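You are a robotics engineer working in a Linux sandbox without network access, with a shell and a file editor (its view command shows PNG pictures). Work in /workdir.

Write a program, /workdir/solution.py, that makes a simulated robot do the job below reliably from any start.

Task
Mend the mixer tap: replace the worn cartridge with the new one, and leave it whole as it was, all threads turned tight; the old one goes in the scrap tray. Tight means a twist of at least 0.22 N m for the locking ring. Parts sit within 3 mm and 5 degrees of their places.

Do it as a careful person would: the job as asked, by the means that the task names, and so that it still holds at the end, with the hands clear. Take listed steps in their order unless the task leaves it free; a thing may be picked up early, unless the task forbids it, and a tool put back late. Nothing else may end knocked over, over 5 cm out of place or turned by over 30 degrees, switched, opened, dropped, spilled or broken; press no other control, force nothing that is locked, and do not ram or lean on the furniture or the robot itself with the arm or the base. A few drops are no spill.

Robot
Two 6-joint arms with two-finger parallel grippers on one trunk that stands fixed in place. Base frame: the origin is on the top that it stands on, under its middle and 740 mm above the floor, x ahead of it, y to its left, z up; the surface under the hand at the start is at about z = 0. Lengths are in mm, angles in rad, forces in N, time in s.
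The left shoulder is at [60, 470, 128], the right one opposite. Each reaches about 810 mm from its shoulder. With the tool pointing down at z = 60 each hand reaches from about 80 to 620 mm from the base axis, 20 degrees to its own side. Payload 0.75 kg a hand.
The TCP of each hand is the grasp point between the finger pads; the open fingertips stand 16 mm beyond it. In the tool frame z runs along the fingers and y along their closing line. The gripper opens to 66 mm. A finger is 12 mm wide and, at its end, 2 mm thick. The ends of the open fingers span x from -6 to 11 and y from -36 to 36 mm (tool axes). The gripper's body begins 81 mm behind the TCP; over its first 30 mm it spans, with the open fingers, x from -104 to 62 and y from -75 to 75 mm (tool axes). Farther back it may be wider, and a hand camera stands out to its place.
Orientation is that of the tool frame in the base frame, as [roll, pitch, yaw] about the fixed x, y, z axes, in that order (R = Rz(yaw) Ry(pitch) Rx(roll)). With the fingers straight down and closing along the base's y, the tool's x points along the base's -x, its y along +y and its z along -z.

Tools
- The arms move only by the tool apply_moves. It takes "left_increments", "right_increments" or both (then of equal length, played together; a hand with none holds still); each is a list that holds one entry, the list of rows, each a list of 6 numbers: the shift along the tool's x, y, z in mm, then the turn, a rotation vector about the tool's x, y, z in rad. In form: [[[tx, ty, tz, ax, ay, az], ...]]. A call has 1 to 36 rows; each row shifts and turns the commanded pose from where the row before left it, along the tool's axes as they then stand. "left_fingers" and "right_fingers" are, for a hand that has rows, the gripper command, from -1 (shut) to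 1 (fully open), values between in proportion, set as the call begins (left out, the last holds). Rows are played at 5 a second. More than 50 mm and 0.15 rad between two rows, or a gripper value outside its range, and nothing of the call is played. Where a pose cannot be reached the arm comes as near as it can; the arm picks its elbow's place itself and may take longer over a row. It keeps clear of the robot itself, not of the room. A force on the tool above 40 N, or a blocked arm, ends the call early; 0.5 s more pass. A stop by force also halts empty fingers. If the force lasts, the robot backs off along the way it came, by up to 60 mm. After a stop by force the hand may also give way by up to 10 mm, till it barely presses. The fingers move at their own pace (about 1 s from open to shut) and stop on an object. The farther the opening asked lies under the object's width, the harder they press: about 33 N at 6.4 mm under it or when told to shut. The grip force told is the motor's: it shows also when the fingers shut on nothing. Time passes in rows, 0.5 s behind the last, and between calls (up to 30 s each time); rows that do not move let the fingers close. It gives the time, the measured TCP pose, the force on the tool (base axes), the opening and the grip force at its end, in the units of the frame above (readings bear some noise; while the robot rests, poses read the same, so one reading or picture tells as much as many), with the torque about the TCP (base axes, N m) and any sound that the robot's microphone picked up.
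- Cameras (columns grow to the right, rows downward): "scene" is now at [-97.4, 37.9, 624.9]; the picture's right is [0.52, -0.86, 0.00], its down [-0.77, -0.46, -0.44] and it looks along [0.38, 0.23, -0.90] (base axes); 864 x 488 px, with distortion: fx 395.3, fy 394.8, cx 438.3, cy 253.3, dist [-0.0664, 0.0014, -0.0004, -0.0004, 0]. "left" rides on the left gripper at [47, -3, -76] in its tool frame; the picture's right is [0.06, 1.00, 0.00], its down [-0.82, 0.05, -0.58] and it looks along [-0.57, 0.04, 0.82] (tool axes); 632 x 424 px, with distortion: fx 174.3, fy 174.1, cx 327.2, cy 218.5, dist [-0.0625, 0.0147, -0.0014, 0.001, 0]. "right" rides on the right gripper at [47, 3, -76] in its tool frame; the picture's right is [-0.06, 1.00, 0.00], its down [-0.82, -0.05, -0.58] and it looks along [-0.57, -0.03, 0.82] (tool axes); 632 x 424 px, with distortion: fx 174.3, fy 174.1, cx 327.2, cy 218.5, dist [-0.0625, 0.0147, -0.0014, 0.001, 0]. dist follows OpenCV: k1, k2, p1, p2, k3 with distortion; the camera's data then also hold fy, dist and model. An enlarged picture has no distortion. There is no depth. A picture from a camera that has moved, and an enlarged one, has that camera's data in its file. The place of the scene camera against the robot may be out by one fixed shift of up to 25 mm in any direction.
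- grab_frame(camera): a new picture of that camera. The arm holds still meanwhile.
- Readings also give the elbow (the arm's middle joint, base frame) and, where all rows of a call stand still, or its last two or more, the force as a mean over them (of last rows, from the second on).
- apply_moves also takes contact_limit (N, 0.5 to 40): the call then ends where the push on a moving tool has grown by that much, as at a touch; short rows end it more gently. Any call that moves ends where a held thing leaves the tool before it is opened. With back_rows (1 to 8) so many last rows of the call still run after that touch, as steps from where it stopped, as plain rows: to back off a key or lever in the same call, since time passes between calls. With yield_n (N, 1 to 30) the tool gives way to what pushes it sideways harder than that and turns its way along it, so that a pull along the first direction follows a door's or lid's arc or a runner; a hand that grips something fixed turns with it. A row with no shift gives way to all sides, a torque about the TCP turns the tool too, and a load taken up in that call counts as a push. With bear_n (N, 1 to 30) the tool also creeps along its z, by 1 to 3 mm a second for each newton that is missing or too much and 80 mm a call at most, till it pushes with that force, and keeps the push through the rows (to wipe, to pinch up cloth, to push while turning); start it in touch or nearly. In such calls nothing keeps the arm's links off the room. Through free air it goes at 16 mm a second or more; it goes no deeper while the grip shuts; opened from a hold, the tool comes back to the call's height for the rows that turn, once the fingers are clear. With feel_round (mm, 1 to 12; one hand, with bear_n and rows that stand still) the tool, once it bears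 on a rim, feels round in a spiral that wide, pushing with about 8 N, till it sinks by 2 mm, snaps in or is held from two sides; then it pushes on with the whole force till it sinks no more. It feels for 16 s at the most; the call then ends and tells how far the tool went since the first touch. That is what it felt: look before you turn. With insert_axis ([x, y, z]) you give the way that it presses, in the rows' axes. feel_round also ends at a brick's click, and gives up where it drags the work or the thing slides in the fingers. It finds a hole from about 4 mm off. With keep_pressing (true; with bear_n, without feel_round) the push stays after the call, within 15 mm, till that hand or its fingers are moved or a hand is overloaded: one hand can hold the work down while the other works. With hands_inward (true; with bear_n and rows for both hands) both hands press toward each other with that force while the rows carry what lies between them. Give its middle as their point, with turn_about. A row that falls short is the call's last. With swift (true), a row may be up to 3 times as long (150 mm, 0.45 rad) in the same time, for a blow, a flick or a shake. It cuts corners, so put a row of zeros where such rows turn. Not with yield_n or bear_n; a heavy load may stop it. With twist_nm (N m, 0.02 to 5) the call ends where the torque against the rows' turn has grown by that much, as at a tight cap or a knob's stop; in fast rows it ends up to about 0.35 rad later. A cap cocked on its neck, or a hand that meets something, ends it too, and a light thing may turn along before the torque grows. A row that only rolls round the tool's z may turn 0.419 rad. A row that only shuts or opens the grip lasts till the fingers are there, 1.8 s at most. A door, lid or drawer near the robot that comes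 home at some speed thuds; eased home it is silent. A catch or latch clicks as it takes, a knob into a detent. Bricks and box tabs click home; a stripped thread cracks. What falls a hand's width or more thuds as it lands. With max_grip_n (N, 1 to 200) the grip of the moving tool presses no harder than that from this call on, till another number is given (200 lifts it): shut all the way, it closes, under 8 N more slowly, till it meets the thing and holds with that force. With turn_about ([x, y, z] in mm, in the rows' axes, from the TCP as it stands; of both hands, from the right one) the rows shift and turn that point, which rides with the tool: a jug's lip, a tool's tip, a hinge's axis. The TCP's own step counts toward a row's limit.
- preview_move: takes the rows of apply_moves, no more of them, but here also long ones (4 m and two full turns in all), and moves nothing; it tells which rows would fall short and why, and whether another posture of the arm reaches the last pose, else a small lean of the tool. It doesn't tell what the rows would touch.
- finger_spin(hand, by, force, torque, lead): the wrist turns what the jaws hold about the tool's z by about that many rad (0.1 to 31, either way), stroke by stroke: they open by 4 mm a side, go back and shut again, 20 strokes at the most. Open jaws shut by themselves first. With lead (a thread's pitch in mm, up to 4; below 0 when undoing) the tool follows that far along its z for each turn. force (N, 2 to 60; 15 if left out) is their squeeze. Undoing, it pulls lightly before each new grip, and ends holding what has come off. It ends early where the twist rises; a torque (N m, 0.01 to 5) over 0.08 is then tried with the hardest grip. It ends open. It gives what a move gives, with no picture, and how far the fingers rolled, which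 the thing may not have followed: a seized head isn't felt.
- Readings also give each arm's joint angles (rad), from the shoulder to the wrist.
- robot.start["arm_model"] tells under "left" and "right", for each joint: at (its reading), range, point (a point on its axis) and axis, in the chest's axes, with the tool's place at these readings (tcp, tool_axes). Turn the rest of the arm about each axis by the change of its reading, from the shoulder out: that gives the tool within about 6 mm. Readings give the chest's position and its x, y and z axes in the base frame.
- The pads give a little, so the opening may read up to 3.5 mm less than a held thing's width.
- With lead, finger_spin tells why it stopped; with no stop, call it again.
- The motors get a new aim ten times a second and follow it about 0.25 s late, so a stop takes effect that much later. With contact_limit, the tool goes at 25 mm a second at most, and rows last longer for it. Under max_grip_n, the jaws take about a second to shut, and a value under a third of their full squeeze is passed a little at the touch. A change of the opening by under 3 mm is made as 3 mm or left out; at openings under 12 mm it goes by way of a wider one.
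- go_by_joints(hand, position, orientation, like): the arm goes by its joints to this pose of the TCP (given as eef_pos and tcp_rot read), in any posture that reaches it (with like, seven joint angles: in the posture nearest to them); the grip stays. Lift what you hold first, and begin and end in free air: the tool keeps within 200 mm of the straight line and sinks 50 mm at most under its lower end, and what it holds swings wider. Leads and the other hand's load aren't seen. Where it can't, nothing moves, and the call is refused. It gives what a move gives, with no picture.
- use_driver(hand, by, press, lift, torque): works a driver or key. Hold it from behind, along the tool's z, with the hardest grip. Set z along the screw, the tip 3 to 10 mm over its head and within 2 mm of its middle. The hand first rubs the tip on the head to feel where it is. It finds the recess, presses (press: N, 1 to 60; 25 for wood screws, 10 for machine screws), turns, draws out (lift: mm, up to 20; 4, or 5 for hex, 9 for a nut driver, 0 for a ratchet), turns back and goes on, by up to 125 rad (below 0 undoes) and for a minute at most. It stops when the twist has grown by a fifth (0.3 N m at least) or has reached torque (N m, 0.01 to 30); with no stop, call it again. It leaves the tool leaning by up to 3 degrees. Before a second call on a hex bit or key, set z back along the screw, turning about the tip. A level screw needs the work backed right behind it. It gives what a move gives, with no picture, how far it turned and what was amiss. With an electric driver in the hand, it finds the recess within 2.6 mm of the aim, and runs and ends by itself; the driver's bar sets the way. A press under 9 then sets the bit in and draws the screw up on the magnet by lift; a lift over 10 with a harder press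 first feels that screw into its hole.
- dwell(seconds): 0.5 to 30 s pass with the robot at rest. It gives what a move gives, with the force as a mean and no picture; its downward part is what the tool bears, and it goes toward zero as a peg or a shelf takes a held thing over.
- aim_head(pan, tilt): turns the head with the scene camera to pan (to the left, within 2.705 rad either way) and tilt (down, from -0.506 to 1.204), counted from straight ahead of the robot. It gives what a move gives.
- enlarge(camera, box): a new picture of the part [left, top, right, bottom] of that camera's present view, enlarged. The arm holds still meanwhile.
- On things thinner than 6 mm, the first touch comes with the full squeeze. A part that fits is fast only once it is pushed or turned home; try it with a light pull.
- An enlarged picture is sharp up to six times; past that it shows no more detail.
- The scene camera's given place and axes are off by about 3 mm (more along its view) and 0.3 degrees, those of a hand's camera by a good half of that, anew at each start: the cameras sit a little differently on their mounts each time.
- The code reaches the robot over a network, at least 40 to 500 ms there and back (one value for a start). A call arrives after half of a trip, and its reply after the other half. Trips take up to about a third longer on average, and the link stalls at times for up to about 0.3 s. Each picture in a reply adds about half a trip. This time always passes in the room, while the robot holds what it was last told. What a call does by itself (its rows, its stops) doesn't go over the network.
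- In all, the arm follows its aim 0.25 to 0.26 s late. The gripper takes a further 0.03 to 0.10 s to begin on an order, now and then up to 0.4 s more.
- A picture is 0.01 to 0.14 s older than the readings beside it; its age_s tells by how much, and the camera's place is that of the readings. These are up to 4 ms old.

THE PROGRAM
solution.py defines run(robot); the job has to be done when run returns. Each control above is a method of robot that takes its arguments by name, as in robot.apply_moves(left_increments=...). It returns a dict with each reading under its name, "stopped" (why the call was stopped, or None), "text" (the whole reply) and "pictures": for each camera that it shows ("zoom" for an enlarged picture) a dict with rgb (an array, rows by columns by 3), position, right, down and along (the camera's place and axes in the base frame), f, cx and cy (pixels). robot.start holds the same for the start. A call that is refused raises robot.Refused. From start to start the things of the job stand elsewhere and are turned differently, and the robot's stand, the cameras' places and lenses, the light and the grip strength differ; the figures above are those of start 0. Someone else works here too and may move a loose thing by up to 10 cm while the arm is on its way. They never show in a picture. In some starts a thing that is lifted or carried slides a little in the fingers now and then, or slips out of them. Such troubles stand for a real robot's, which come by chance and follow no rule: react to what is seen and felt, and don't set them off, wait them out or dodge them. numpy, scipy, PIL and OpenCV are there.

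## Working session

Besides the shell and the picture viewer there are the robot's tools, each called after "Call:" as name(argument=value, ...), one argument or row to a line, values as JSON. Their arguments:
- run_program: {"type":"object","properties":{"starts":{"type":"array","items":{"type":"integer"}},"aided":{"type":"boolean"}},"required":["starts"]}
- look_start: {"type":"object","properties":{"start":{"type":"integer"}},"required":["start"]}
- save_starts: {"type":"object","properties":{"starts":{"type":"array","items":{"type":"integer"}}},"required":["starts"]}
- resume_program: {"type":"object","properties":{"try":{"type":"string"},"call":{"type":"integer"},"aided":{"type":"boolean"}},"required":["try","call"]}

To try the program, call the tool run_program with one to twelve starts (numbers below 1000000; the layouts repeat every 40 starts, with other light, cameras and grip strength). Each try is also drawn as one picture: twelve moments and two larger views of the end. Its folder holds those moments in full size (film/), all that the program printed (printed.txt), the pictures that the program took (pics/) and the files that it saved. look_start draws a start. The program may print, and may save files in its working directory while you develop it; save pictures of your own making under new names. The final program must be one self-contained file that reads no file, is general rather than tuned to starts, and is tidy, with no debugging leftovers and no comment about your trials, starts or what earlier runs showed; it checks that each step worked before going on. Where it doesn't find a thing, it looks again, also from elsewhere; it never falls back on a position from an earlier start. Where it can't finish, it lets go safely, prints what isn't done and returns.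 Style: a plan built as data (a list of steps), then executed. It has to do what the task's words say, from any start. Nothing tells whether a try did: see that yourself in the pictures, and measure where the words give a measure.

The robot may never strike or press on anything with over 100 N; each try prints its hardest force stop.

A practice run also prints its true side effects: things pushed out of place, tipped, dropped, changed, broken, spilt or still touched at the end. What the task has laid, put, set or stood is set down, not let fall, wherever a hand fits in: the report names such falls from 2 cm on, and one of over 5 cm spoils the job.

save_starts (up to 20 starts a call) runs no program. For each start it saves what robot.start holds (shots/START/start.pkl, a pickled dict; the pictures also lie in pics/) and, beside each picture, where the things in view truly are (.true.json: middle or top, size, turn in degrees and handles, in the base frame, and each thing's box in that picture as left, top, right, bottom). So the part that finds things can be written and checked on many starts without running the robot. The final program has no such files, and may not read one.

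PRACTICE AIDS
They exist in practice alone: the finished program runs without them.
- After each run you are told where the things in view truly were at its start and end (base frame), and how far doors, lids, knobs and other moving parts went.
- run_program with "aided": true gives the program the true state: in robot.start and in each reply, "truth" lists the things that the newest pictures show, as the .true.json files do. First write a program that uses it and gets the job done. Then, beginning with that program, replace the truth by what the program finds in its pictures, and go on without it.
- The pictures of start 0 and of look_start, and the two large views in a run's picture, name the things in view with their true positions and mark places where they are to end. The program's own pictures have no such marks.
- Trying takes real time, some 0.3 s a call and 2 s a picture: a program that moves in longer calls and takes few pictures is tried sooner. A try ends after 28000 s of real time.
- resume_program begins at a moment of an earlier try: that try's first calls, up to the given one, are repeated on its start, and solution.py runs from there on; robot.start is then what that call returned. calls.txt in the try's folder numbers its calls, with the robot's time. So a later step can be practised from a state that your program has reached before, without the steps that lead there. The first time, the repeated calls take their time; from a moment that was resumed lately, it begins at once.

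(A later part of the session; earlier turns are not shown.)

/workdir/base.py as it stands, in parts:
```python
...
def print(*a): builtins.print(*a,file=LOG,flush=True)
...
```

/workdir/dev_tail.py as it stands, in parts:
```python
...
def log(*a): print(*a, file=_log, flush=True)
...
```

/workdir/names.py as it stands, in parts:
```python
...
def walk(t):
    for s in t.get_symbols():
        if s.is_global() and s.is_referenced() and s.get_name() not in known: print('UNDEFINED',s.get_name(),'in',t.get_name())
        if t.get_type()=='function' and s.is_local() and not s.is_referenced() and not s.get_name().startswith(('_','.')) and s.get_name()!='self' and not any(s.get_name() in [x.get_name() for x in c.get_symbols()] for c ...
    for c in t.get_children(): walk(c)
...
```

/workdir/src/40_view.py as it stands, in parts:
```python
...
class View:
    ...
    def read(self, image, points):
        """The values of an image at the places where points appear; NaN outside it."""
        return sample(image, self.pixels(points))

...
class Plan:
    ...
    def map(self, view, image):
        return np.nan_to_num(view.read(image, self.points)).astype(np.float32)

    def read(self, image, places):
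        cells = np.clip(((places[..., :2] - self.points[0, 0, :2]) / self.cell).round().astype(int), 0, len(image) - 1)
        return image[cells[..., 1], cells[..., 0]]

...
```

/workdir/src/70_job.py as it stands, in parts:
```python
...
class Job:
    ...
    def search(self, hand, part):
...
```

View /workdir/runs/036_start65/film.png

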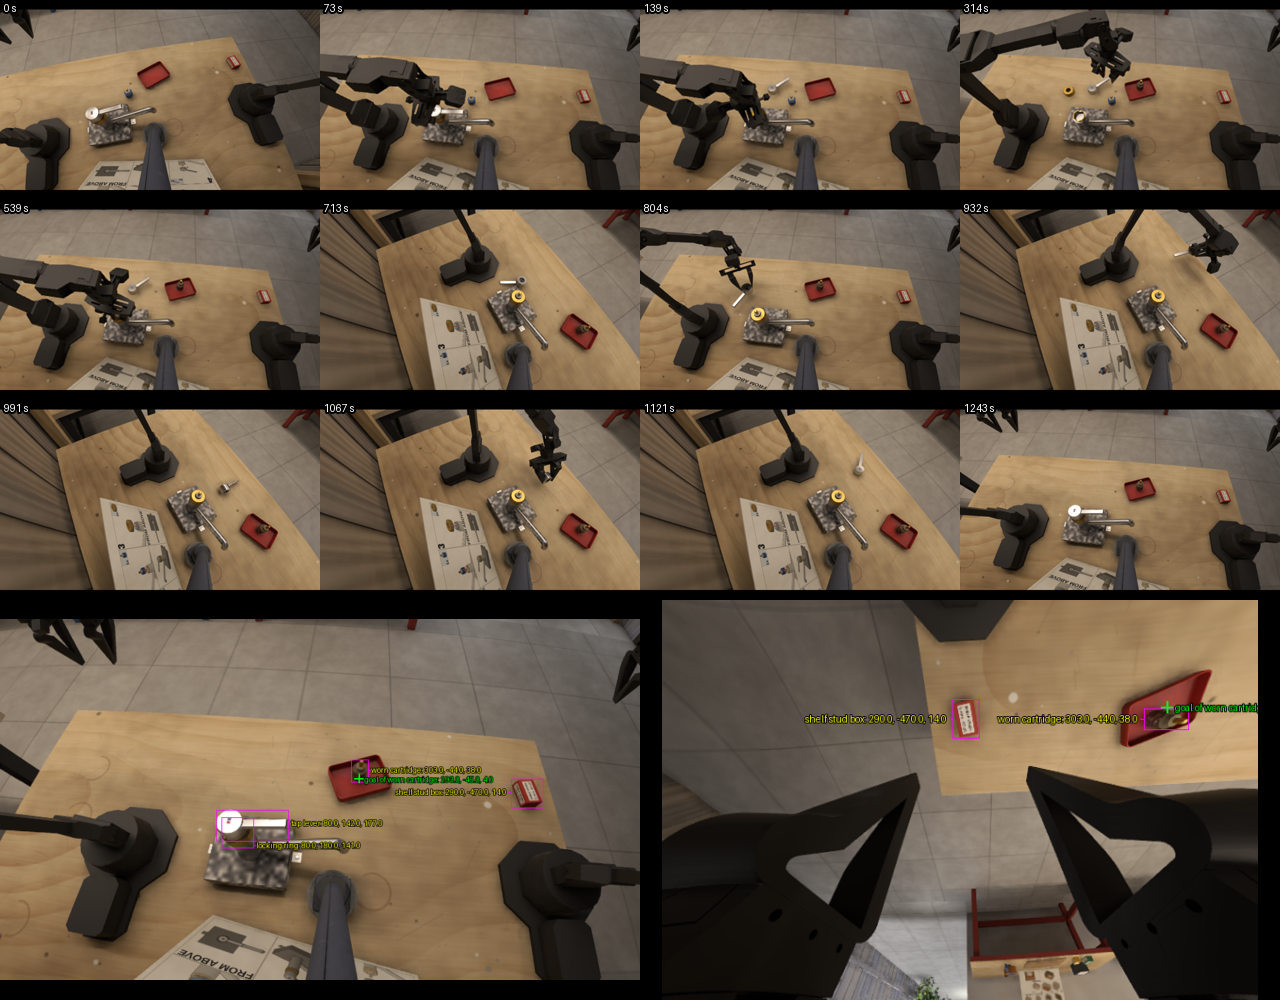

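Call:
run_program(
  starts=[208,209,210,211,212,213,214,215],
)

```text
start 208: the program ran to its end; ended at 491 s after 433 calls; force stops 0; side effects: none; picture: runs/037_start208/film.png
truly, at the start (base frame, mm): new cartridge middle [75.0, 299.0, 34.0], turned -66.0 degrees; locking ring middle [170.0, -30.0, 141.0], turned -90.0 degrees; tap lever middle [170.0, 8.0, 177.0], turned -90.0 degrees; tray top [54.0, 147.0, 4.0], turned -15.0 degrees; leaflet middle [383.0, 68.0, 133.0], turned -75.0 degrees; scrap tray middle [54.0, 147.0, 13.0], turned -15.0 degrees
truly, at the end (base frame, mm): new cartridge middle [170.0, -30.0, 146.0], turned 90.0 degrees; locking ring middle [170.0, -30.0, 141.0], turned 167.0 degrees; tap lever middle [170.0, 8.0, 177.0], turned -90.0 degrees; worn cartridge middle [60.0, 143.0, 38.0], turned 176.0 degrees; tray top [54.0, 147.0, 4.0], turned -15.0 degrees
The tap is mended.
calls 433 clock 491.0 real 500 MB 277

start 209: the program ran to its end; ended at 504 s after 428 calls; force stops 0; side effects: none; picture: runs/037_start209/film.png
truly, at the start (base frame, mm): new cartridge middle [60.0, 233.0, 34.0], turned -3.0 degrees; locking ring middle [170.0, -30.0, 141.0], turned -90.0 degrees; tap lever middle [170.0, 8.0, 177.0], turned -90.0 degrees; tray top [217.0, 315.0, 4.0], turned -71.0 degrees; scrap tray middle [217.0, 315.0, 13.0], turned -71.0 degrees
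truly, at the end (base frame, mm): new cartridge middle [170.0, -29.0, 146.0], turned 90.0 degrees; locking ring middle [170.0, -30.0, 141.0], turned 63.0 degrees; tap lever middle [170.0, 8.0, 177.0], turned -90.0 degrees; worn cartridge middle [227.0, 325.0, 38.0], turned -40.0 degrees; tray top [217.0, 315.0, 4.0], turned -71.0 degrees; scrap tray middle [217.0, 315.0, 13.0], turned -71.0 degrees
The tap is mended.
calls 428 clock 503.7 real 497 MB 233

start 210: the program ran to its end; ended at 633 s after 438 calls; force stops 0; side effects: none; picture: runs/037_start210/film.png
truly, at the start (base frame, mm): new cartridge middle [191.0, 194.0, 34.0], turned 179.0 degrees; locking ring middle [220.0, 20.0, 141.0], turned -90.0 degrees; tap lever middle [220.0, 58.0, 177.0], turned -90.0 degrees; tray top [331.0, 407.0, 4.0], turned -59.0 degrees; scrap tray middle [331.0, 407.0, 13.0], turned -59.0 degrees; leaflet middle [519.0, 76.0, 133.0], turned -76.0 degrees
truly, at the end (base frame, mm): new cartridge middle [220.0, 21.0, 146.0], turned 90.0 degrees; locking ring middle [220.0, 20.0, 141.0], turned -163.0 degrees; tap lever middle [220.0, 58.0, 177.0], turned -91.0 degrees; worn cartridge middle [329.0, 407.0, 38.0], turned -36.0 degrees; tray top [331.0, 407.0, 4.0], turned -59.0 degrees; scrap tray middle [331.0, 407.0, 13.0], turned -59.0 degrees
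The tap is mended.
calls 438 clock 632.5 real 579 MB 273

start 211: the program ran to its end; ended at 517 s after 428 calls; force stops 1, the hardest at 40 N; side effects: none; picture: runs/037_start211/film.png
truly, at the start (base frame, mm): new cartridge middle [191.0, 366.0, 34.0], turned -80.0 degrees; locking ring middle [320.0, 20.0, 141.0], turned -90.0 degrees; tap lever middle [320.0, 58.0, 177.0], turned -90.0 degrees; tray top [326.0, 263.0, 4.0], turned -76.0 degrees; scrap tray middle [326.0, 263.0, 13.0], turned -76.0 degrees; shelf stud box middle [110.0, 670.0, 14.0], turned -172.0 degrees
truly, at the end (base frame, mm): locking ring middle [320.0, 20.0, 141.0], turned -172.0 degrees; tap lever middle [319.0, 58.0, 177.0], turned -89.0 degrees; worn cartridge middle [338.0, 265.0, 38.0], turned -58.0 degrees; tray top [326.0, 263.0, 4.0], turned -76.0 degrees; scrap tray middle [326.0, 263.0, 13.0], turned -76.0 degrees; shelf stud box middle [110.0, 670.0, 14.0], turned -172.0 degrees
The tap is mended.
calls 428 clock 516.5 real 499 MB 277

start 212: the program ran to its end; ended at 680 s after 499 calls; force stops 0; side effects: none; picture: runs/037_start212/film.png
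truly, at the start (base frame, mm): new cartridge middle [163.0, 41.0, 34.0], turned 60.0 degrees; locking ring middle [80.0, 180.0, 141.0], turned 90.0 degrees; tap lever middle [80.0, 142.0, 177.0], turned 90.0 degrees; tray top [79.0, -175.0, 4.0], turned 92.0 degrees; shelf stud box middle [290.0, -470.0, 14.0], turned 8.0 degrees
truly, at the end (base frame, mm): new cartridge middle [80.0, 179.0, 146.0], turned 90.0 degrees; locking ring middle [80.0, 180.0, 141.0], turned 21.0 degrees; tap lever middle [80.0, 142.0, 177.0], turned 90.0 degrees; worn cartridge middle [76.0, -182.0, 38.0], turned -160.0 degrees; tray top [79.0, -175.0, 4.0], turned 92.0 degrees; shelf stud box middle [290.0, -470.0, 14.0], turned 8.0 degrees
The tap is mended.
calls 499 clock 680.1 real 606 MB 234

start 213: the program ran to its end; ended at 587 s after 437 calls; force stops 0; side effects: none; picture: runs/037_start213/film.png
truly, at the start (base frame, mm): new cartridge middle [61.0, 242.0, 34.0], turned -179.0 degrees; locking ring middle [170.0, -30.0, 141.0], turned -90.0 degrees; tap lever middle [170.0, 8.0, 177.0], turned -90.0 degrees; tray top [285.0, 341.0, 4.0], turned -73.0 degrees; scrap tray middle [285.0, 341.0, 13.0], turned -73.0 degrees
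truly, at the end (base frame, mm): locking ring middle [170.0, -30.0, 141.0], turned -171.0 degrees; tap lever middle [170.0, 8.0, 177.0], turned -90.0 degrees; worn cartridge middle [283.0, 343.0, 38.0], turned -26.0 degrees; tray top [285.0, 341.0, 4.0], turned -73.0 degrees; scrap tray middle [285.0, 341.0, 13.0], turned -73.0 degrees
The tap is mended.
calls 437 clock 587.0 real 541 MB 271

start 214: the program ran to its end; ended at 577 s after 486 calls; force stops 0; side effects: none; picture: runs/037_start214/film.png
truly, at the start (base frame, mm): new cartridge middle [191.0, 91.0, 34.0], turned 134.0 degrees; locking ring middle [80.0, 180.0, 141.0], turned 90.0 degrees; tap lever middle [80.0, 142.0, 177.0], turned 90.0 degrees; tray top [189.0, -124.0, 4.0], turned 92.0 degrees; shelf stud box middle [290.0, -470.0, 14.0], turned 8.0 degrees
truly, at the end (base frame, mm): locking ring middle [80.0, 180.0, 141.0], turned 11.0 degrees; tap lever middle [80.0, 142.0, 177.0], turned 90.0 degrees; worn cartridge middle [188.0, -125.0, 38.0], turned 114.0 degrees; tray top [189.0, -124.0, 4.0], turned 92.0 degrees; shelf stud box middle [290.0, -470.0, 14.0], turned 8.0 degrees
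The tap is mended.
calls 486 clock 577.1 real 549 MB 237

start 215: the program ran to its end; ended at 615 s after 467 calls; force stops 0; side effects: none; picture: runs/037_start215/film.png
truly, at the start (base frame, mm): new cartridge middle [165.0, 11.0, 34.0], turned 34.0 degrees; locking ring middle [80.0, 180.0, 141.0], turned 90.0 degrees; tap lever middle [80.0, 142.0, 177.0], turned 90.0 degrees; tray top [192.0, -138.0, 4.0], turned 87.0 degrees; shelf stud box middle [290.0, -470.0, 14.0], turned 8.0 degrees
truly, at the end (base frame, mm): new cartridge middle [80.0, 181.0, 146.0], turned -91.0 degrees; locking ring middle [80.0, 180.0, 141.0], turned 14.0 degrees; tap lever middle [81.0, 142.0, 177.0], turned 91.0 degrees; worn cartridge middle [195.0, -138.0, 38.0], turned -153.0 degrees; tray top [192.0, -138.0, 4.0], turned 87.0 degrees; shelf stud box middle [290.0, -470.0, 14.0], turned 8.0 degrees; scrap tray middle [192.0, -138.0, 13.0], turned 87.0 degrees
The tap is mended.
calls 467 clock 614.8 real 570 MB 233
```

```bash
cd /workdir; cat > tw.py <<'EOF'
import glob,re,sys,numpy as np
for d in sorted(d for r in sys.argv[1:] for d in glob.glob('runs/%s_*'%r)):
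    L=[l for l in open(d+'/log.txt')]
    T=[(float(re.search(r'q6 ?(-?[\d.]+)',l)[1]),float(re.search(r'tw ?(-?[\d.]+)',l)[1])) for l in L if 'fit_ring/tighten/roll' in l]
    T=np.array(T); free=T[(T[:,1]>-0.2),1]
    heard=set(w for l in L for w in re.findall(r'heard: (.*)',l))
    print(d[5:],'final %.2f free %.2f (90%% %.2f) n %d'%(-T[-1,1],-np.median(free),-np.percentile(free,10),len(T)),'last',T[-4:,0],T[-4:,1],heard)
EOF
python3 tw.py 035 036 037; grep "fit_ring/tighten" runs/037_start213/log.txt | tail -22 | cut -c1-150
```

```text
035_start201 final 0.53 free 0.05 (90% 0.08) n 40 last [-0.17 -0.19 -0.2  -0.21] [-0.32 -0.36 -0.44 -0.53] {'snap', 'pop'}
035_start202 final 0.49 free 0.06 (90% 0.12) n 38 last [ 0.3   0.16  0.03 -0.09] [-0.1  -0.03 -0.06 -0.49] {'snap', 'pop'}
035_start203 final 0.52 free 0.06 (90% 0.08) n 38 last [ 0.14 -0.   -0.12 -0.14] [-0.07 -0.07 -0.45 -0.52] {'thud', 'snap', 'pop'}
035_start204 final 0.58 free 0.06 (90% 0.09) n 38 last [ 0.08 -0.06 -0.2  -0.31] [-0.07 -0.07 -0.08 -0.58] {'snap', 'pop'}
035_start205 final 0.50 free 0.07 (90% 0.09) n 37 last [ 0.29  0.15  0.02 -0.09] [-0.1  -0.06 -0.07 -0.5 ] {'thud', 'snap', 'pop'}
035_start206 final 0.49 free 0.06 (90% 0.08) n 39 last [-0.02 -0.16 -0.3  -0.41] [-0.06 -0.05 -0.07 -0.49] {'snap', 'pop'}
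035_start21 final 0.49 free 0.06 (90% 0.08) n 42 last [-0.34 -0.35 -0.37 -0.39] [-0.3  -0.37 -0.42 -0.49] {'snap', 'pop'}
035_start61 final 0.53 free 0.05 (90% 0.08) n 39 last [ 0.03 -0.11 -0.24 -0.35] [-0.05 -0.03 -0.07 -0.53] {'snap', 'pop'}
036_start207 final 0.52 free 0.07 (90% 0.10) n 42 last [ 0.02  0.01 -0.01 -0.02] [-0.3  -0.37 -0.46 -0.52] {'snap', 'pop'}
036_start60 final 0.51 free 0.05 (90% 0.09) n 39 last [-0.01 -0.12 -0.15 -0.17] [-0.05 -0.44 -0.47 -0.51] {'snap', 'pop'}
036_start62 final 0.53 free 0.06 (90% 0.09) n 38 last [ 0.13 -0.01 -0.12 -0.14] [-0.06 -0.05 -0.46 -0.53] {'snap', 'pop'}
036_start63 final 0.50 free 0.06 (90% 0.08) n 38 last [ 0.1  -0.04 -0.16 -0.17] [-0.04 -0.03 -0.43 -0.5 ] {'snap', 'pop'}
036_start64 final 0.50 free 0.07 (90% 0.08) n 39 last [-0.02 -0.15 -0.29 -0.4 ] [-0.03 -0.06 -0.2  -0.5 ] {'snap', 'pop'}
036_start65 final 0.50 free 0.07 (90% 0.10) n 48 last [-0.37 -0.38 -0.4  -0.41] [-0.26 -0.35 -0.42 -0.5 ] {'snap', 'pop'}
036_start66 final 0.55 free 0.09 (90% 0.11) n 43 last [-0.25 -0.27 -0.29 -0.3 ] [-0.4  -0.48 -0.47 -0.55] {'snap', 'pop'}
036_start67 final 0.55 free 0.07 (90% 0.09) n 41 last [-0.08 -0.1  -0.14 -0.25] [-0.48 -0.42 -0.19 -0.55] {'snap', 'pop'}
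037_start208 final 0.56 free 0.06 (90% 0.09) n 38 last [ 0.3   0.16  0.03 -0.08] [-0.09 -0.03 -0.07 -0.56] {'snap', 'pop'}
037_start209 final 0.70 free 0.07 (90% 0.09) n 38 last [ 0.21  0.08 -0.05 -0.15] [-0.08 -0.06 -0.19 -0.7 ] {'snap', 'pop'}
037_start210 final 0.56 free 0.04 (90% 0.07) n 38 last [ 0.15  0.01 -0.1  -0.11] [-0.03 -0.06 -0.48 -0.56] {'snap', 'pop'}
037_start211 final 0.57 free 0.06 (90% 0.10) n 39 last [-0.1  -0.22 -0.26 -0.36] [-0.05 -0.4  -0.11 -0.57] {'snap', 'pop'}
037_start212 final 0.64 free 0.07 (90% 0.11) n 37 last [ 0.25  0.11 -0.02 -0.13] [-0.06 -0.1  -0.18 -0.64] {'snap', 'pop'}
037_start213 final 0.64 free 0.06 (90% 0.09) n 38 last [ 0.18  0.04 -0.1  -0.2 ] [-0.09 -0.03 -0.11 -0.64] {'snap', 'pop'}
037_start214 final 0.65 free 0.10 (90% 0.15) n 40 last [ 0.14  0.01 -0.01 -0.1 ] [-0.09 -0.2  -0.2  -0.65] {'snap', 'pop'}
037_start215 final 0.50 free 0.07 (90% 0.10) n 46 last [-0.23 -0.24 -0.26 -0.28] [-0.38 -0.42 -0.47 -0.5 ] {'snap', 'pop'}
 356  486.3 l fit_ring/tighten/take_new_hold/press         p   -0.1    1.3  149.9 tilt 0.3 q6-2.61 F  3.7-11.9   4.8 tw 0.08 w 52.8  
 357  487.3 l fit_ring/tighten/take_new_hold/fingers       p   -0.1    0.6  149.7 tilt 0.4 q6-2.61 F  2.3 -4.6   0.0 tw 0.02 w 65.8  
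 358  490.7 l fit_ring/tighten/take_new_hold/roll          p    0.3    1.5  150.1 tilt 0.5 q6 2.69 F -0.7  2.8  -2.1 tw 0.02 w 65.8  
 359  491.7 l fit_ring/tighten/take_new_hold/settle/nudge  p    0.2   -0.5  151.4 tilt 0.2 q6 2.71 F -2.2  5.7  -6.8 tw 0.01 w 65.8  
 360  493.2 l fit_ring/tighten/take_new_hold/fingers       p   -0.6   -0.1  151.7 tilt 0.1 q6 2.71 F -0.8 -0.4  -0.4 tw-0.04 w 51.9  
 361  494.9 l fit_ring/tighten/roll                        p   -0.8   -0.1  151.4 tilt 0.2 q6 1.82 F  1.7 -9.3  17.3 tw-0.03 w 51.9  
 362  496.1 l fit_ring/tighten/roll                        p   -0.8   -0.0  151.3 tilt 0.2 q6 1.68 F  3.1 -8.3  16.8 tw-0.06 w 51.9  
 363  497.3 l fit_ring/tighten/roll                        p   -0.8   -0.0  151.2 tilt 0.1 q6 1.55 F  1.4 -4.7  14.5 tw-0.04 w 51.9  
 364  498.6 l fit_ring/tighten/roll                        p   -0.8   -0.0  151.2 tilt 0.2 q6 1.41 F  0.6 -2.0  11.2 tw-0.05 w 51.9  
 365  499.9 l fit_ring/tighten/roll                        p   -1.0    0.1  151.2 tilt 0.2 q6 1.28 F  1.6 -5.5  13.9 tw-0.06 w 51.9  
 366  501.0 l fit_ring/tighten/roll                        p   -1.0    0.2  151.2 tilt 0.3 q6 1.14 F  1.9 -7.5  14.5 tw-0.06 w 51.9  
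 367  502.2 l fit_ring/tighten/roll                        p   -1.1    0.2  151.2 tilt 0.2 q6 1.00 F  1.6 -7.2  16.0 tw-0.04 w 51.9  
 368  503.4 l fit_ring/tighten/roll                        p   -1.1    0.2  151.1 tilt 0.2 q6 0.86 F  2.4 -7.7  15.2 tw-0.08 w 51.9  
 369  504.6 l fit_ring/tighten/roll                        p   -1.1    0.2  151.1 tilt 0.3 q6 0.72 F  2.6 -9.0  17.0 tw-0.06 w 51.9  
 370  505.9 l fit_ring/tighten/roll                        p   -1.0    0.2  151.0 tilt 0.2 q6 0.59 F  1.0 -4.2  13.3 tw-0.08 w 51.9  
 371  507.3 l fit_ring/tighten/roll                        p   -1.0    0.3  150.9 tilt 0.2 q6 0.45 F  1.3 -4.3  12.6 tw-0.05 w 51.9  
 372  508.6 l fit_ring/tighten/roll                        p   -1.0    0.3  150.9 tilt 0.2 q6 0.31 F  0.9 -2.2  11.9 tw-0.09 w 51.9  
 373  509.7 l fit_ring/tighten/roll                        p   -1.0    0.3  150.8 tilt 0.3 q6 0.18 F  1.8 -8.1  15.1 tw-0.09 w 51.9  
 374  510.9 l fit_ring/tighten/roll                        p   -1.0    0.3  150.8 tilt 0.3 q6 0.04 F  2.9 -8.4  17.3 tw-0.03 w 51.9  
 375  512.1 l fit_ring/tighten/roll                        p   -1.0    0.3  150.7 tilt 0.4 q6-0.10 F  4.7-15.7  18.7 tw-0.11 w 51.9  
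 376  513.3 l fit_ring/tighten/roll                        p   -1.0    0.4  150.7 tilt 0.3 q6-0.20 F  1.8 -9.3  15.4 tw-0.64 w 51.9  
 377  514.3 l fit_ring/tighten/press                       p   -0.9    0.3  150.7 tilt 0.4 q6-0.20 F -2.9  8.8  -2.4 tw 0.11 w 51.9  
```

```bash
cd /workdir; cat src/[1-8]*.py > /tmp/final.py; python3 - <<'EOF'
import re,ast,collections
s=open('/tmp/final.py').read(); t=ast.parse(s)
words=collections.Counter(re.findall(r'[A-Za-z_]\w*',s))
for n in ast.walk(t):
    if isinstance(n,(ast.FunctionDef,ast.ClassDef)) and words[n.name]<2: print('unused def',n.name)
    if isinstance(n,ast.Name) and isinstance(n.ctx,ast.Store) and words[n.id]<2: print('unused name',n.id,n.lineno)
    if isinstance(n,ast.Attribute) and isinstance(n.ctx,ast.Store) and not any(isinstance(m,ast.Attribute) and m.attr==n.attr and isinstance(m.ctx,ast.Load) for m in ast.walk(t)): print('attr never read',n.attr,n.lineno)
for f in ast.walk(t):
    if isinstance(f,ast.FunctionDef):
        st={n.id for n in ast.walk(f) if isinstance(n,ast.Name) and isinstance(n.ctx,ast.Store)}|{a.arg for a in f.args.args}
        ld={n.id for n in ast.walk(f) if isinstance(n,ast.Name) and isinstance(n.ctx,ast.Load)}
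        if st-ld-{'_','self'}: print('local unused',f.name,st-ld-{'_','self'})
print(len(s.splitlines()),max(map(len,s.splitlines())),sum(len(l)>140 for l in s.splitlines()))
print([l for l in s.splitlines() if re.search(r'open\(|print\(|pickle|truth|trial|debug|TODO',l)])
EOF
```

```text
attr never read not_blue 589
local unused blobs {'count'}
local unused tinted {'pose', 'view'}
local unused blindness {'yaw'}
2185 147 2
['        print("Trouble: %s." % trouble)', '            print("Not done: %s." % "; ".join(name for name, *_ in PLAN[number:]))', '    print("The tap is mended.")']
```

Call:
run_program(
  starts=[216,217,218,219,220,221,222,223],
)

```text
start 216: the program ran to its end; ended at 624 s after 439 calls; force stops 0; side effects: none; picture: runs/038_start216/film.png
truly, at the start (base frame, mm): new cartridge middle [9.0, 281.0, 34.0], turned 69.0 degrees; locking ring middle [170.0, -30.0, 141.0], turned -90.0 degrees; tap lever middle [170.0, 8.0, 177.0], turned -90.0 degrees; tray top [160.0, 239.0, 4.0], turned -97.0 degrees; scrap tray middle [160.0, 239.0, 13.0], turned -97.0 degrees
truly, at the end (base frame, mm): locking ring middle [170.0, -30.0, 141.0], turned -158.0 degrees; tap lever middle [170.0, 8.0, 177.0], turned -90.0 degrees; worn cartridge middle [162.0, 252.0, 38.0], turned 7.0 degrees; tray top [160.0, 239.0, 4.0], turned -97.0 degrees; scrap tray middle [160.0, 239.0, 13.0], turned -97.0 degrees
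The tap is mended.
calls 439 clock 623.8 real 478 MB 272

start 217: the program ran to its end; ended at 586 s after 419 calls; force stops 0; side effects: none; picture: runs/038_start217/film.png
truly, at the start (base frame, mm): new cartridge middle [58.0, 119.0, 34.0], turned 26.0 degrees; locking ring middle [170.0, -30.0, 141.0], turned -90.0 degrees; tap lever middle [170.0, 8.0, 177.0], turned -90.0 degrees; tray top [195.0, 278.0, 4.0], turned 31.0 degrees; scrap tray middle [195.0, 278.0, 13.0], turned 31.0 degrees
truly, at the end (base frame, mm): new cartridge middle [169.0, -30.0, 146.0], turned 90.0 degrees; locking ring middle [170.0, -30.0, 141.0], turned 170.0 degrees; tap lever middle [170.0, 8.0, 177.0], turned -90.0 degrees; worn cartridge middle [199.0, 292.0, 38.0], turned -30.0 degrees; tray top [195.0, 278.0, 4.0], turned 31.0 degrees; scrap tray middle [195.0, 278.0, 13.0], turned 31.0 degrees
The tap is mended.
calls 419 clock 585.5 real 458 MB 233

start 218: the program ran to its end; ended at 565 s after 519 calls; force stops 3, the hardest at 40 N; side effects: none; picture: runs/038_start218/film.png
truly, at the start (base frame, mm): new cartridge middle [240.0, 222.0, 34.0], turned 131.0 degrees; locking ring middle [320.0, 20.0, 141.0], turned -90.0 degrees; tap lever middle [320.0, 58.0, 177.0], turned -90.0 degrees; tray top [224.0, 399.0, 4.0], turned -115.0 degrees; scrap tray middle [224.0, 399.0, 13.0], turned -115.0 degrees
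truly, at the end (base frame, mm): new cartridge middle [320.0, 20.0, 146.0], turned 90.0 degrees; locking ring middle [320.0, 20.0, 141.0], turned 160.0 degrees; tap lever middle [320.0, 58.0, 177.0], turned -90.0 degrees; worn cartridge middle [233.0, 420.0, 38.0], turned -40.0 degrees; tray top [224.0, 399.0, 4.0], turned -115.0 degrees; scrap tray middle [224.0, 399.0, 13.0], turned -115.0 degrees; shelf stud box middle [110.0, 670.0, 14.0], turned -172.0 degrees
Trouble: the lever does not sit right.
The tap is mended.
calls 519 clock 565.4 real 459 MB 269

start 219: the program ran to its end; ended at 577 s after 449 calls; force stops 0; side effects: none; picture: runs/038_start219/film.png
truly, at the start (base frame, mm): new cartridge middle [30.0, 112.0, 34.0], turned 8.0 degrees; locking ring middle [170.0, -30.0, 141.0], turned -90.0 degrees; tap lever middle [170.0, 8.0, 177.0], turned -90.0 degrees; tray top [145.0, 229.0, 4.0], turned -75.0 degrees; leaflet middle [369.0, 58.0, 133.0], turned -88.0 degrees; scrap tray middle [145.0, 229.0, 13.0], turned -75.0 degrees
truly, at the end (base frame, mm): new cartridge middle [171.0, -29.0, 146.0], turned 90.0 degrees; locking ring middle [170.0, -30.0, 141.0], turned -39.0 degrees; tap lever middle [169.0, 8.0, 177.0], turned -89.0 degrees; worn cartridge middle [146.0, 234.0, 38.0], turned -69.0 degrees; tray top [145.0, 229.0, 4.0], turned -75.0 degrees; scrap tray middle [145.0, 229.0, 13.0], turned -75.0 degrees
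The tap is mended.
calls 449 clock 576.7 real 445 MB 237

start 220: the program ran to its end; ended at 551 s after 498 calls; force stops 0; side effects: none; picture: runs/038_start220/film.png
truly, at the start (base frame, mm): new cartridge middle [157.0, -190.0, 34.0], turned -117.0 degrees; locking ring middle [80.0, 180.0, 141.0], turned 90.0 degrees; tap lever middle [80.0, 142.0, 177.0], turned 90.0 degrees; tray top [33.0, -196.0, 4.0], turned 74.0 degrees; shelf stud box middle [290.0, -470.0, 14.0], turned 8.0 degrees
truly, at the end (base frame, mm): new cartridge middle [80.0, 180.0, 146.0], turned -91.0 degrees; locking ring middle [80.0, 180.0, 141.0], turned 10.0 degrees; tap lever middle [80.0, 142.0, 177.0], turned 91.0 degrees; worn cartridge middle [34.0, -205.0, 38.0], turned -174.0 degrees; tray top [33.0, -196.0, 4.0], turned 74.0 degrees; shelf stud box middle [290.0, -470.0, 14.0], turned 8.0 degrees
The tap is mended.
calls 498 clock 550.8 real 454 MB 284

start 221: the program ran to its end; ended at 506 s after 453 calls; force stops 0; side effects: none; picture: runs/038_start221/film.png
truly, at the start (base frame, mm): new cartridge middle [35.0, 250.0, 34.0], turned 56.0 degrees; locking ring middle [170.0, -30.0, 141.0], turned -90.0 degrees; tap lever middle [170.0, 8.0, 177.0], turned -90.0 degrees; tray top [146.0, 249.0, 4.0], turned -103.0 degrees; scrap tray middle [146.0, 249.0, 13.0], turned -103.0 degrees
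truly, at the end (base frame, mm): new cartridge middle [169.0, -29.0, 146.0], turned 89.0 degrees; locking ring middle [170.0, -30.0, 141.0], turned -157.0 degrees; tap lever middle [170.0, 8.0, 177.0], turned -90.0 degrees; worn cartridge middle [155.0, 258.0, 38.0], turned 3.0 degrees; tray top [146.0, 249.0, 4.0], turned -103.0 degrees; scrap tray middle [146.0, 249.0, 13.0], turned -103.0 degrees
The tap is mended.
calls 453 clock 505.6 real 401 MB 277

start 222: the program ran to its end; ended at 661 s after 483 calls; force stops 0; side effects: none; picture: runs/038_start222/film.png
truly, at the start (base frame, mm): new cartridge middle [151.0, 155.0, 34.0], turned -48.0 degrees; locking ring middle [320.0, 20.0, 141.0], turned -90.0 degrees; tap lever middle [320.0, 58.0, 177.0], turned -90.0 degrees; tray top [322.0, 299.0, 4.0], turned -81.0 degrees; scrap tray middle [322.0, 299.0, 13.0], turned -81.0 degrees
truly, at the end (base frame, mm): new cartridge middle [319.0, 21.0, 146.0], turned 90.0 degrees; locking ring middle [320.0, 20.0, 141.0], turned 174.0 degrees; tap lever middle [321.0, 58.0, 177.0], turned -91.0 degrees; worn cartridge middle [327.0, 300.0, 38.0], turned -170.0 degrees; tray top [322.0, 299.0, 4.0], turned -81.0 degrees; scrap tray middle [322.0, 299.0, 13.0], turned -81.0 degrees; shelf stud box middle [110.0, 670.0, 14.0], turned -172.0 degrees
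Trouble: the worn cartridge slipped out.
The tap is mended.
calls 483 clock 660.6 real 497 MB 233

start 223: the program ran to its end; ended at 575 s after 415 calls; force stops 0; side effects: none; picture: runs/038_start223/film.png
truly, at the start (base frame, mm): new cartridge middle [41.0, 232.0, 34.0], turned 155.0 degrees; locking ring middle [170.0, -30.0, 141.0], turned -90.0 degrees; tap lever middle [170.0, 8.0, 177.0], turned -90.0 degrees; tray top [204.0, 261.0, 4.0], turned -60.0 degrees; scrap tray middle [204.0, 261.0, 13.0], turned -60.0 degrees; leaflet middle [415.0, 114.0, 133.0], turned -95.0 degrees
truly, at the end (base frame, mm): locking ring middle [170.0, -30.0, 141.0], turned 174.0 degrees; tap lever middle [170.0, 8.0, 177.0], turned -90.0 degrees; worn cartridge middle [208.0, 267.0, 38.0], turned -28.0 degrees; tray top [204.0, 261.0, 4.0], turned -60.0 degrees; scrap tray middle [204.0, 261.0, 13.0], turned -60.0 degrees; leaflet middle [415.0, 114.0, 133.0], turned -95.0 degrees
The tap is mended.
calls 415 clock 575.0 real 445 MB 233
```

```bash
cd /workdir; grep "fit_lever" runs/038_start218/log.txt | cut -c1-210 | head -120
```

```text
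 389  448.2 l fit_lever/bring_over/fetch/pick/fingers      p   -1.2    1.5  185.4 tilt 1.0 q6-0.33 F  3.7 -5.3   2.3 tw 0.00 w 66.0  
 391        picture left fit_lever/bring_over/fetch/pick/search/spot
 392        picture left fit_lever/bring_over/fetch/pick/search/spot
 392        MATCH fit_lever/bring_over/fetch/pick/search/spot lever share 0.84 at [139.  150.7   3. ] off [ 0.8 -1.5  3. ] turn [-0.  -0.  -0.1] (0.1 s)
 394  455.0 l fit_lever/bring_over/fetch/pick/move/follow  p  139.7  149.9   82.6 tilt 0.6 q6-0.44 F  0.4 -2.0   5.2 tw 0.06 w 66.0  
 395        picture left fit_lever/bring_over/fetch/pick
 395        MATCH fit_lever/bring_over/fetch/pick lever share 0.86 at [140.  150.9  -0.3] off [ 0.3 -0.9 -3.3] turn [-0.1 -0.   0.3] (0.1 s)
 418  474.2 l fit_lever/bring_over/fetch/pick/move/follow  p  139.6  152.2   27.8 tilt 0.4 q6-0.44 F  1.3  0.3 -10.3 tw-0.03 w 43.2  
 419  475.4 l fit_lever/bring_over/fetch/pick/move/follow  p  138.8  153.5   56.8 tilt 0.4 q6-0.44 F -0.5 -0.4 -10.7 tw-0.02 w 43.2  
 420        picture left fit_lever/bring_over/fetch/pick/check_hold
 420        MATCH fit_lever/bring_over/fetch/pick/check_hold lever share 0.96 at [138.9 152.7  33.5] off [-0.4 -0.8 -1.3] turn [ 0.2 -0.3  0.6] held [-0.6  0.3 23.3] (0.1 s)
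 421  479.5 l fit_lever/bring_over/carry/travel/follow     p    0.1    4.1  217.2 tilt 1.0 q6-0.53 F 11.8-21.5   7.9 tw-0.02 w 43.2  
 422        picture left fit_lever/bring_over/carry/check_hold
 422        MATCH fit_lever/bring_over/carry/check_hold lever share 0.59 at [313.4  19.  194.3] off [ 0.9 -0.   0.4] turn [  0.2  -1.  -13.3] held [ 0.2  0.3 22.9] (0.1 s)
 423  480.8 l fit_lever/bring_over/settle/nudge            p   -0.2    1.8  202.0 tilt 1.4 q6-0.30 F 13.9-25.0   7.0 tw 0.05 w 43.2  
 424  481.6 l fit_lever/bring_over/settle/nudge            p    1.8    0.0  210.4 tilt 1.7 q6-0.29 F -0.8  1.9  -8.3 tw 0.04 w 43.2  
 425  482.3 l fit_lever/bring_over/settle/nudge            p    0.3    0.8  208.8 tilt 1.8 q6-0.29 F  1.3 -2.4   4.0 tw-0.05 w 43.2  
 426  483.1 l fit_lever/bring_over/settle/nudge            p    0.1    0.2  207.2 tilt 1.7 q6-0.29 F -3.3  5.4  -0.5 tw 0.02 w 43.2  
 427  483.9 l fit_lever/lower/nudge                        p   -0.3    1.1  200.8 tilt 1.3 q6-0.29 F 14.7-24.2   8.2 tw-0.03 w 43.2  
 428  484.6 l fit_lever/lower/nudge                        p    0.9    0.8  197.8 tilt 1.5 q6-0.30 F 12.7-24.4   6.1 tw 0.02 w 43.2  
 429  485.4 l fit_lever/lower/nudge                        p    0.7    0.4  196.7 tilt 1.7 q6-0.29 F 13.4-24.5   6.9 tw-0.03 w 43.2  
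 430  486.2 l fit_lever/lower/nudge                        p    0.6   -0.2  195.4 tilt 1.9 q6-0.29 F 10.7-22.8   6.6 tw-0.03 w 43.2  
 431  486.9 l fit_lever/lower/nudge                        p    0.6   -0.0  192.6 tilt 1.8 q6-0.29 F 14.4-23.2   6.0 tw-0.00 w 43.2  
 432  487.7 l fit_lever/lower/nudge                        p    0.0    0.3  188.5 tilt 1.8 q6-0.30 F 13.4-23.0   6.0 tw-0.05 w 43.2  
 433  488.5 l fit_lever/lower/nudge                        p    0.2    0.7  186.5 tilt 1.7 q6-0.30 F 13.6-24.3   5.1 tw-0.03 w 43.2  
 434  489.3 l fit_lever/lower/nudge                        p    0.9    0.8  184.4 tilt 2.0 q6-0.29 F 14.5-22.6   5.3 tw 0.05 w 43.2  
 435  490.0 l fit_lever/lower/nudge                        p    1.3    0.3  183.9 tilt 1.9 q6-0.29 F -6.8 12.0  -5.1 tw 0.00 w 43.2  
 436  490.8 l fit_lever/lower/nudge                        p    0.3    0.6  183.2 tilt 2.0 q6-0.29 F -0.9  5.1   0.4 tw 0.07 w 43.2  
 437  491.6 l fit_lever/lower/nudge                        p    0.4   -0.0  180.5 tilt 1.7 q6-0.29 F -6.2 10.8  -3.2 tw-0.04 w 43.2  
 438  492.3 l fit_lever/push/press                         p    0.7   -0.1  177.9 tilt 1.3 q6-0.29 F  5.2-10.5  14.7 tw 0.01 w 43.2  
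 439  493.1 l fit_lever/push/press                         p    0.9   -0.0  177.8 tilt 1.3 q6-0.29 F -2.3  4.1   8.8 tw-0.02 w 43.2  
 440  494.0 l fit_lever/push/press                         p    1.4    0.3  177.6 tilt 1.6 q6-0.29 F  1.9 -5.9  15.5 tw-0.02 w 43.2  
 441  494.7 l fit_lever/push/press                         p    1.4    0.3  177.5 tilt 1.7 q6-0.29 F  7.7-15.6  25.8 tw-0.01 w 43.2  
 442  495.5 l fit_lever/push/press                         p    1.5    0.3  177.4 tilt 1.7 q6-0.29 F  9.9-15.4  26.6 tw 0.00 w 43.2  
 443  496.3 l fit_lever/push/press                         p    1.5    0.3  177.3 tilt 1.7 q6-0.29 F  7.4-14.0  29.7 tw-0.02 w 43.2  
 444  497.0 l fit_lever/push/press                         p    1.5    0.3  177.2 tilt 1.7 q6-0.29 F -3.0  3.4  21.4 tw-0.04 w 43.2  
 445  497.8 l fit_lever/push/press                         p    1.5    0.3  177.2 tilt 1.7 q6-0.29 F  3.0 -5.1  27.5 tw-0.02 w 43.2  
 446  498.8 l fit_lever/push/press                         p    0.8    0.4  176.4 tilt 2.1 q6-0.29 F  4.7 -9.4   5.4 tw 0.04 w 43.2 stopped in row 1 (left hand): the force on the tool passed its limit at 40 N (
 447  499.6 l fit_lever/push/press                         p    0.8    0.4  176.4 tilt 2.1 q6-0.29 F -4.7  6.7  -6.9 tw-0.02 w 43.2  
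 448  501.1 l fit_lever/leave_on_tap/let_go/fingers        p    0.7    0.2  176.2 tilt 2.1 q6-0.29 F  5.3 -9.7   4.7 tw-0.02 w 64.0  
 449  503.5 l fit_lever/leave_on_tap/let_go/move/follow    p    3.0    0.9  225.7 tilt 1.8 q6-0.29 F-11.6 21.6 -10.9 tw 0.03 w 64.0  
 450        picture left fit_lever/leave_on_tap/is_seated/see_on_tap
 450        MATCH fit_lever/leave_on_tap/is_seated/see_on_tap lever share 0.95 seat [ 0.1 -0.3 -0.7] turn [ 0.  -0.2 13.2] (0.1 s)
 450        TROUBLE fit_lever/leave_on_tap: the lever does not sit right
 456        picture left fit_lever/bring_over/fetch/take_off/pull_loose/grip_on_tap/see_on_tap
 456        MATCH fit_lever/bring_over/fetch/take_off/pull_loose/grip_on_tap/see_on_tap lever share 0.97 seat [-0.  -0.  -0.3] turn [ 0.1 -0.2 13.1] (0.1 s)
 484        picture left fit_lever/bring_over/fetch/take_off/check_hold
 484        MATCH fit_lever/bring_over/fetch/take_off/check_hold lever share 1.00 at [317.9  18.4 185.3] off [-0.4 -0.1 -1.3] turn [0.  0.  0.6] held [-0.2  0.  24.8] (0.1 s)
 485  535.1 l fit_lever/bring_over/carry/travel/follow     p   -0.5    0.6  212.3 tilt 0.4 q6-0.52 F 15.0-25.7   8.3 tw-0.03 w 43.0  
 486        picture left fit_lever/bring_over/carry/check_hold
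 486        MATCH fit_lever/bring_over/carry/check_hold lever share 0.96 at [317.1  18.5 187.3] off [ 0.  -0.1 -0.1] turn [ 0.1  0.1 -0.7] held [-0.2  0.1 25. ] (0.1 s)
 487  536.1 l fit_lever/bring_over/settle/nudge            p   -0.3    0.6  209.6 tilt 0.4 q6-0.51 F 14.9-26.2   7.9 tw 0.06 w 43.0  
 488  536.9 l fit_lever/bring_over/settle/nudge            p   -0.2    0.7  209.7 tilt 0.4 q6-0.51 F 14.5-25.3   8.0 tw 0.04 w 43.0  
 489  537.6 l fit_lever/bring_over/settle/nudge            p    0.6    0.3  211.2 tilt 0.8 q6-0.52 F -2.7  4.2  -8.4 tw 0.01 w 43.0  
 490  538.4 l fit_lever/bring_over/settle/nudge            p   -0.3   -0.2  210.5 tilt 0.7 q6-0.52 F 13.3-24.0   7.2 tw 0.04 w 43.0  
 491  539.2 l fit_lever/bring_over/settle/nudge            p    1.5    1.0  208.8 tilt 0.8 q6-0.52 F  4.5 -6.5  -3.9 tw-0.02 w 43.0  
 492  540.0 l fit_lever/bring_over/settle/nudge            p    0.6    0.3  211.2 tilt 0.7 q6-0.52 F  5.3 -7.8  -0.4 tw-0.02 w 43.0  
 493  540.8 l fit_lever/bring_over/settle/nudge            p   -0.4   -0.2  213.7 tilt 1.0 q6-0.52 F -3.3  7.5  -8.2 tw-0.00 w 43.0  
 494  541.6 l fit_lever/bring_over/settle/nudge            p   -0.7    0.9  209.3 tilt 0.4 q6-0.52 F  0.2 -2.2   3.7 tw-0.03 w 43.0  
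 495  542.3 l fit_lever/lower/nudge                        p   -0.9    0.6  203.4 tilt 0.5 q6-0.52 F 15.1-25.9   6.6 tw-0.01 w 43.0  
 496  543.1 l fit_lever/lower/nudge                        p   -0.3    0.1  201.4 tilt 0.4 q6-0.52 F 13.5-25.9   7.9 tw 0.01 w 43.0  
 497  543.9 l fit_lever/lower/nudge                        p    0.6    0.4  198.5 tilt 0.4 q6-0.52 F 14.4-24.5   7.4 tw-0.01 w 43.0  
 498  544.6 l fit_lever/lower/nudge                        p    0.5    0.0  197.9 tilt 0.5 q6-0.52 F  8.4-16.0   3.4 tw-0.02 w 43.0  
 499  545.5 l fit_lever/lower/nudge                        p   -0.6    0.2  194.1 tilt 0.5 q6-0.52 F 14.9-24.9   7.3 tw 0.06 w 43.0  
 500  546.3 l fit_lever/lower/nudge                        p   -0.2    0.7  189.7 tilt 0.4 q6-0.52 F 15.4-24.2   6.6 tw 0.04 w 43.0  
 501  547.1 l fit_lever/lower/nudge                        p    0.0    1.0  187.4 tilt 0.5 q6-0.51 F 14.8-24.7   5.3 tw 0.03 w 43.0  
 502  547.8 l fit_lever/lower/nudge                        p    0.7   -0.2  184.3 tilt 0.5 q6-0.51 F 13.8-23.9   6.1 tw-0.03 w 43.0  
 503  548.6 l fit_lever/lower/nudge                        p    0.2    0.9  183.6 tilt 0.7 q6-0.51 F 13.7-23.4   5.9 tw-0.01 w 43.0  
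 504  549.4 l fit_lever/lower/nudge                        p    0.0    0.5  181.9 tilt 0.6 q6-0.52 F  5.2 -9.3  -2.0 tw-0.02 w 43.0  
 505  550.1 l fit_lever/push/press                         p    0.1    0.3  179.4 tilt 0.6 q6-0.52 F  8.5-12.2  14.7 tw 0.00 w 43.0  
 506  550.9 l fit_lever/push/press                         p    0.1    0.4  179.3 tilt 0.6 q6-0.52 F  6.5-11.7  15.8 tw 0.01 w 43.0  
 507  551.7 l fit_lever/push/press                         p    0.3    0.4  179.3 tilt 0.8 q6-0.52 F  4.4 -6.1  13.8 tw 0.02 w 43.0  
 508  552.4 l fit_lever/push/press                         p    0.3    0.4  179.2 tilt 0.8 q6-0.52 F 10.7-17.6  22.9 tw 0.03 w 43.0  
 509  553.2 l fit_lever/push/press                         p    0.4    0.4  179.2 tilt 0.9 q6-0.52 F  9.9-16.3  25.0 tw 0.04 w 43.0  
 510  554.0 l fit_lever/push/press                         p    0.4    0.4  179.2 tilt 1.0 q6-0.52 F -0.2 -0.4  17.3 tw-0.00 w 43.0  
 511  554.7 l fit_lever/push/press                         p    0.5    0.4  179.0 tilt 1.0 q6-0.52 F 11.1-17.0  29.9 tw 0.05 w 43.0  
 512  555.5 l fit_lever/push/press                         p    0.5    0.4  179.0 tilt 1.2 q6-0.52 F  5.5 -8.6  26.4 tw 0.04 w 43.0  
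 513  556.5 l fit_lever/push/press                         p   -0.2    0.2  177.7 tilt 1.4 q6-0.51 F  4.3 -8.7   3.6 tw 0.03 w 43.0 stopped in row 1 (left hand): the force on the tool passed its limit at 40 N (
 514  557.2 l fit_lever/push/press                         p   -0.2    0.3  177.7 tilt 1.4 q6-0.51 F  5.7 -7.6  -0.4 tw 0.03 w 43.0  
 515  558.4 l fit_lever/leave_on_tap/let_go/fingers        p   -0.4    0.4  177.9 tilt 1.5 q6-0.51 F  1.0 -0.2  -3.1 tw-0.00 w 64.0  
 516  560.8 l fit_lever/leave_on_tap/let_go/move/follow    p    1.6    2.2  233.3 tilt 2.1 q6-0.52 F-11.6 21.5 -11.6 tw-0.03 w 64.0  
 517        picture left fit_lever/leave_on_tap/is_seated/see_on_tap
 517        MATCH fit_lever/leave_on_tap/is_seated/see_on_tap lever share 0.91 seat [ 0.1  0.1 -0.3] turn [ 0.1 -0.2 -0.1] (0.1 s)
```

```bash
cd /workdir; grep -h -A14 "TROUBLE" runs/038_start222/log.txt | cut -c1-200; python3 tw.py 038
```

```text
 183        TROUBLE scrap_worn/fetch/take_off/move/follow/feel_hold: the worn cartridge slipped out
 184  272.7 l free_hands/holds/fingers                     p   -1.2   -0.6  196.6 tilt 1.3 q6-0.53 F 12.5-20.8   6.9 tw-0.01 w  8.6  
 185  273.7 l free_hands/lower/nudge                       p   -0.4    0.3  197.0 tilt 1.7 q6-0.52 F 13.8-23.5   5.4 tw 0.01 w  8.6  
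 186  274.9 l free_hands/lower/nudge                       p   -1.5   -0.9  199.4 tilt 2.0 q6-0.53 F-11.9 20.1  -8.9 tw-0.05 w  8.6  
 187  275.9 l free_hands/lower/nudge                       p   -1.8   -1.0  196.7 tilt 1.3 q6-0.53 F-10.5 19.5  -8.5 tw 0.03 w  8.6  
 188  277.0 l free_hands/lower/nudge                       p   -2.3   -0.5  194.0 tilt 1.2 q6-0.53 F 11.3-18.7   4.6 tw 0.07 w  8.6  
 189  278.0 l free_hands/lower/nudge                       p   -1.3   -0.4  193.8 tilt 1.8 q6-0.53 F 11.6-21.7   7.7 tw-0.03 w  8.6  
 190  279.1 l free_hands/lower/nudge                       p   -1.2   -0.5  193.7 tilt 1.9 q6-0.53 F -5.5  8.5   1.7 tw-0.02 w  8.6  
 191  280.2 l free_hands/lower/nudge                       p   -1.6   -0.5  193.6 tilt 1.6 q6-0.53 F -9.3 17.3  -1.3 tw 0.05 w  8.6  
 192  281.2 l free_hands/lower/nudge                       p   -1.8   -0.1  193.5 tilt 1.6 q6-0.53 F  3.4 -5.7  19.6 tw-0.01 w  8.6  
 193  282.2 l free_hands/press                             p   -1.8    0.1  193.5 tilt 1.5 q6-0.53 F -0.4  0.8  -0.5 tw-0.01 w  8.6  
 194  283.2 l free_hands/fingers                           p   -1.2    0.4  193.6 tilt 1.4 q6-0.53 F -6.2  9.2  -5.3 tw 0.02 w 28.6  
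 195  285.1 l free_hands/move/follow                       p   -0.4    0.8  227.8 tilt 0.9 q6-0.52 F-13.0 20.1 -10.7 tw-0.06 w 28.6  
 196  286.7 l scrap_worn/is_on_tap/fingers                 p    0.3    1.0  229.0 tilt 0.7 q6-0.52 F -8.9 13.9  -9.8 tw-0.00 w 39.6  
 197  288.9 l scrap_worn/is_on_tap/travel/follow           p    0.0   -0.8  232.7 tilt 0.1 q6 0.00 F-10.8 18.9  -9.7 tw 0.01 w 39.6  
038_start216 final 0.50 free 0.06 (90% 0.08) n 40 last [-0.14 -0.28 -0.4  -0.41] [-0.05 -0.04 -0.45 -0.5 ] {'pop', 'snap'}
038_start217 final 0.51 free 0.07 (90% 0.10) n 43 last [-0.18 -0.21 -0.24 -0.35] [-0.4  -0.37 -0.17 -0.51] {'pop', 'snap'}
038_start218 final 0.53 free 0.07 (90% 0.10) n 42 last [-0.3  -0.31 -0.33 -0.35] [-0.29 -0.31 -0.48 -0.53] {'pop', 'snap'}
038_start219 final 0.52 free 0.06 (90% 0.09) n 45 last [-0.19 -0.22 -0.33 -0.35] [-0.34 -0.15 -0.46 -0.52] {'pop', 'snap'}
038_start220 final 0.59 free 0.06 (90% 0.10) n 41 last [0.09 0.07 0.06 0.05] [-0.28 -0.37 -0.47 -0.59] {'pop', 'snap'}
038_start221 final 0.55 free 0.07 (90% 0.09) n 44 last [-0.18 -0.2  -0.31 -0.33] [-0.32 -0.18 -0.43 -0.55] {'pop', 'snap'}
038_start222 final 0.55 free 0.06 (90% 0.09) n 46 last [-0.57 -0.59 -0.6  -0.62] [-0.39 -0.45 -0.47 -0.55] {'pop', 'snap'}
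038_start223 final 0.54 free 0.05 (90% 0.08) n 39 last [ 0.04 -0.09 -0.24 -0.34] [-0.06 -0.05  0.01 -0.54] {'pop', 'snap'}
```

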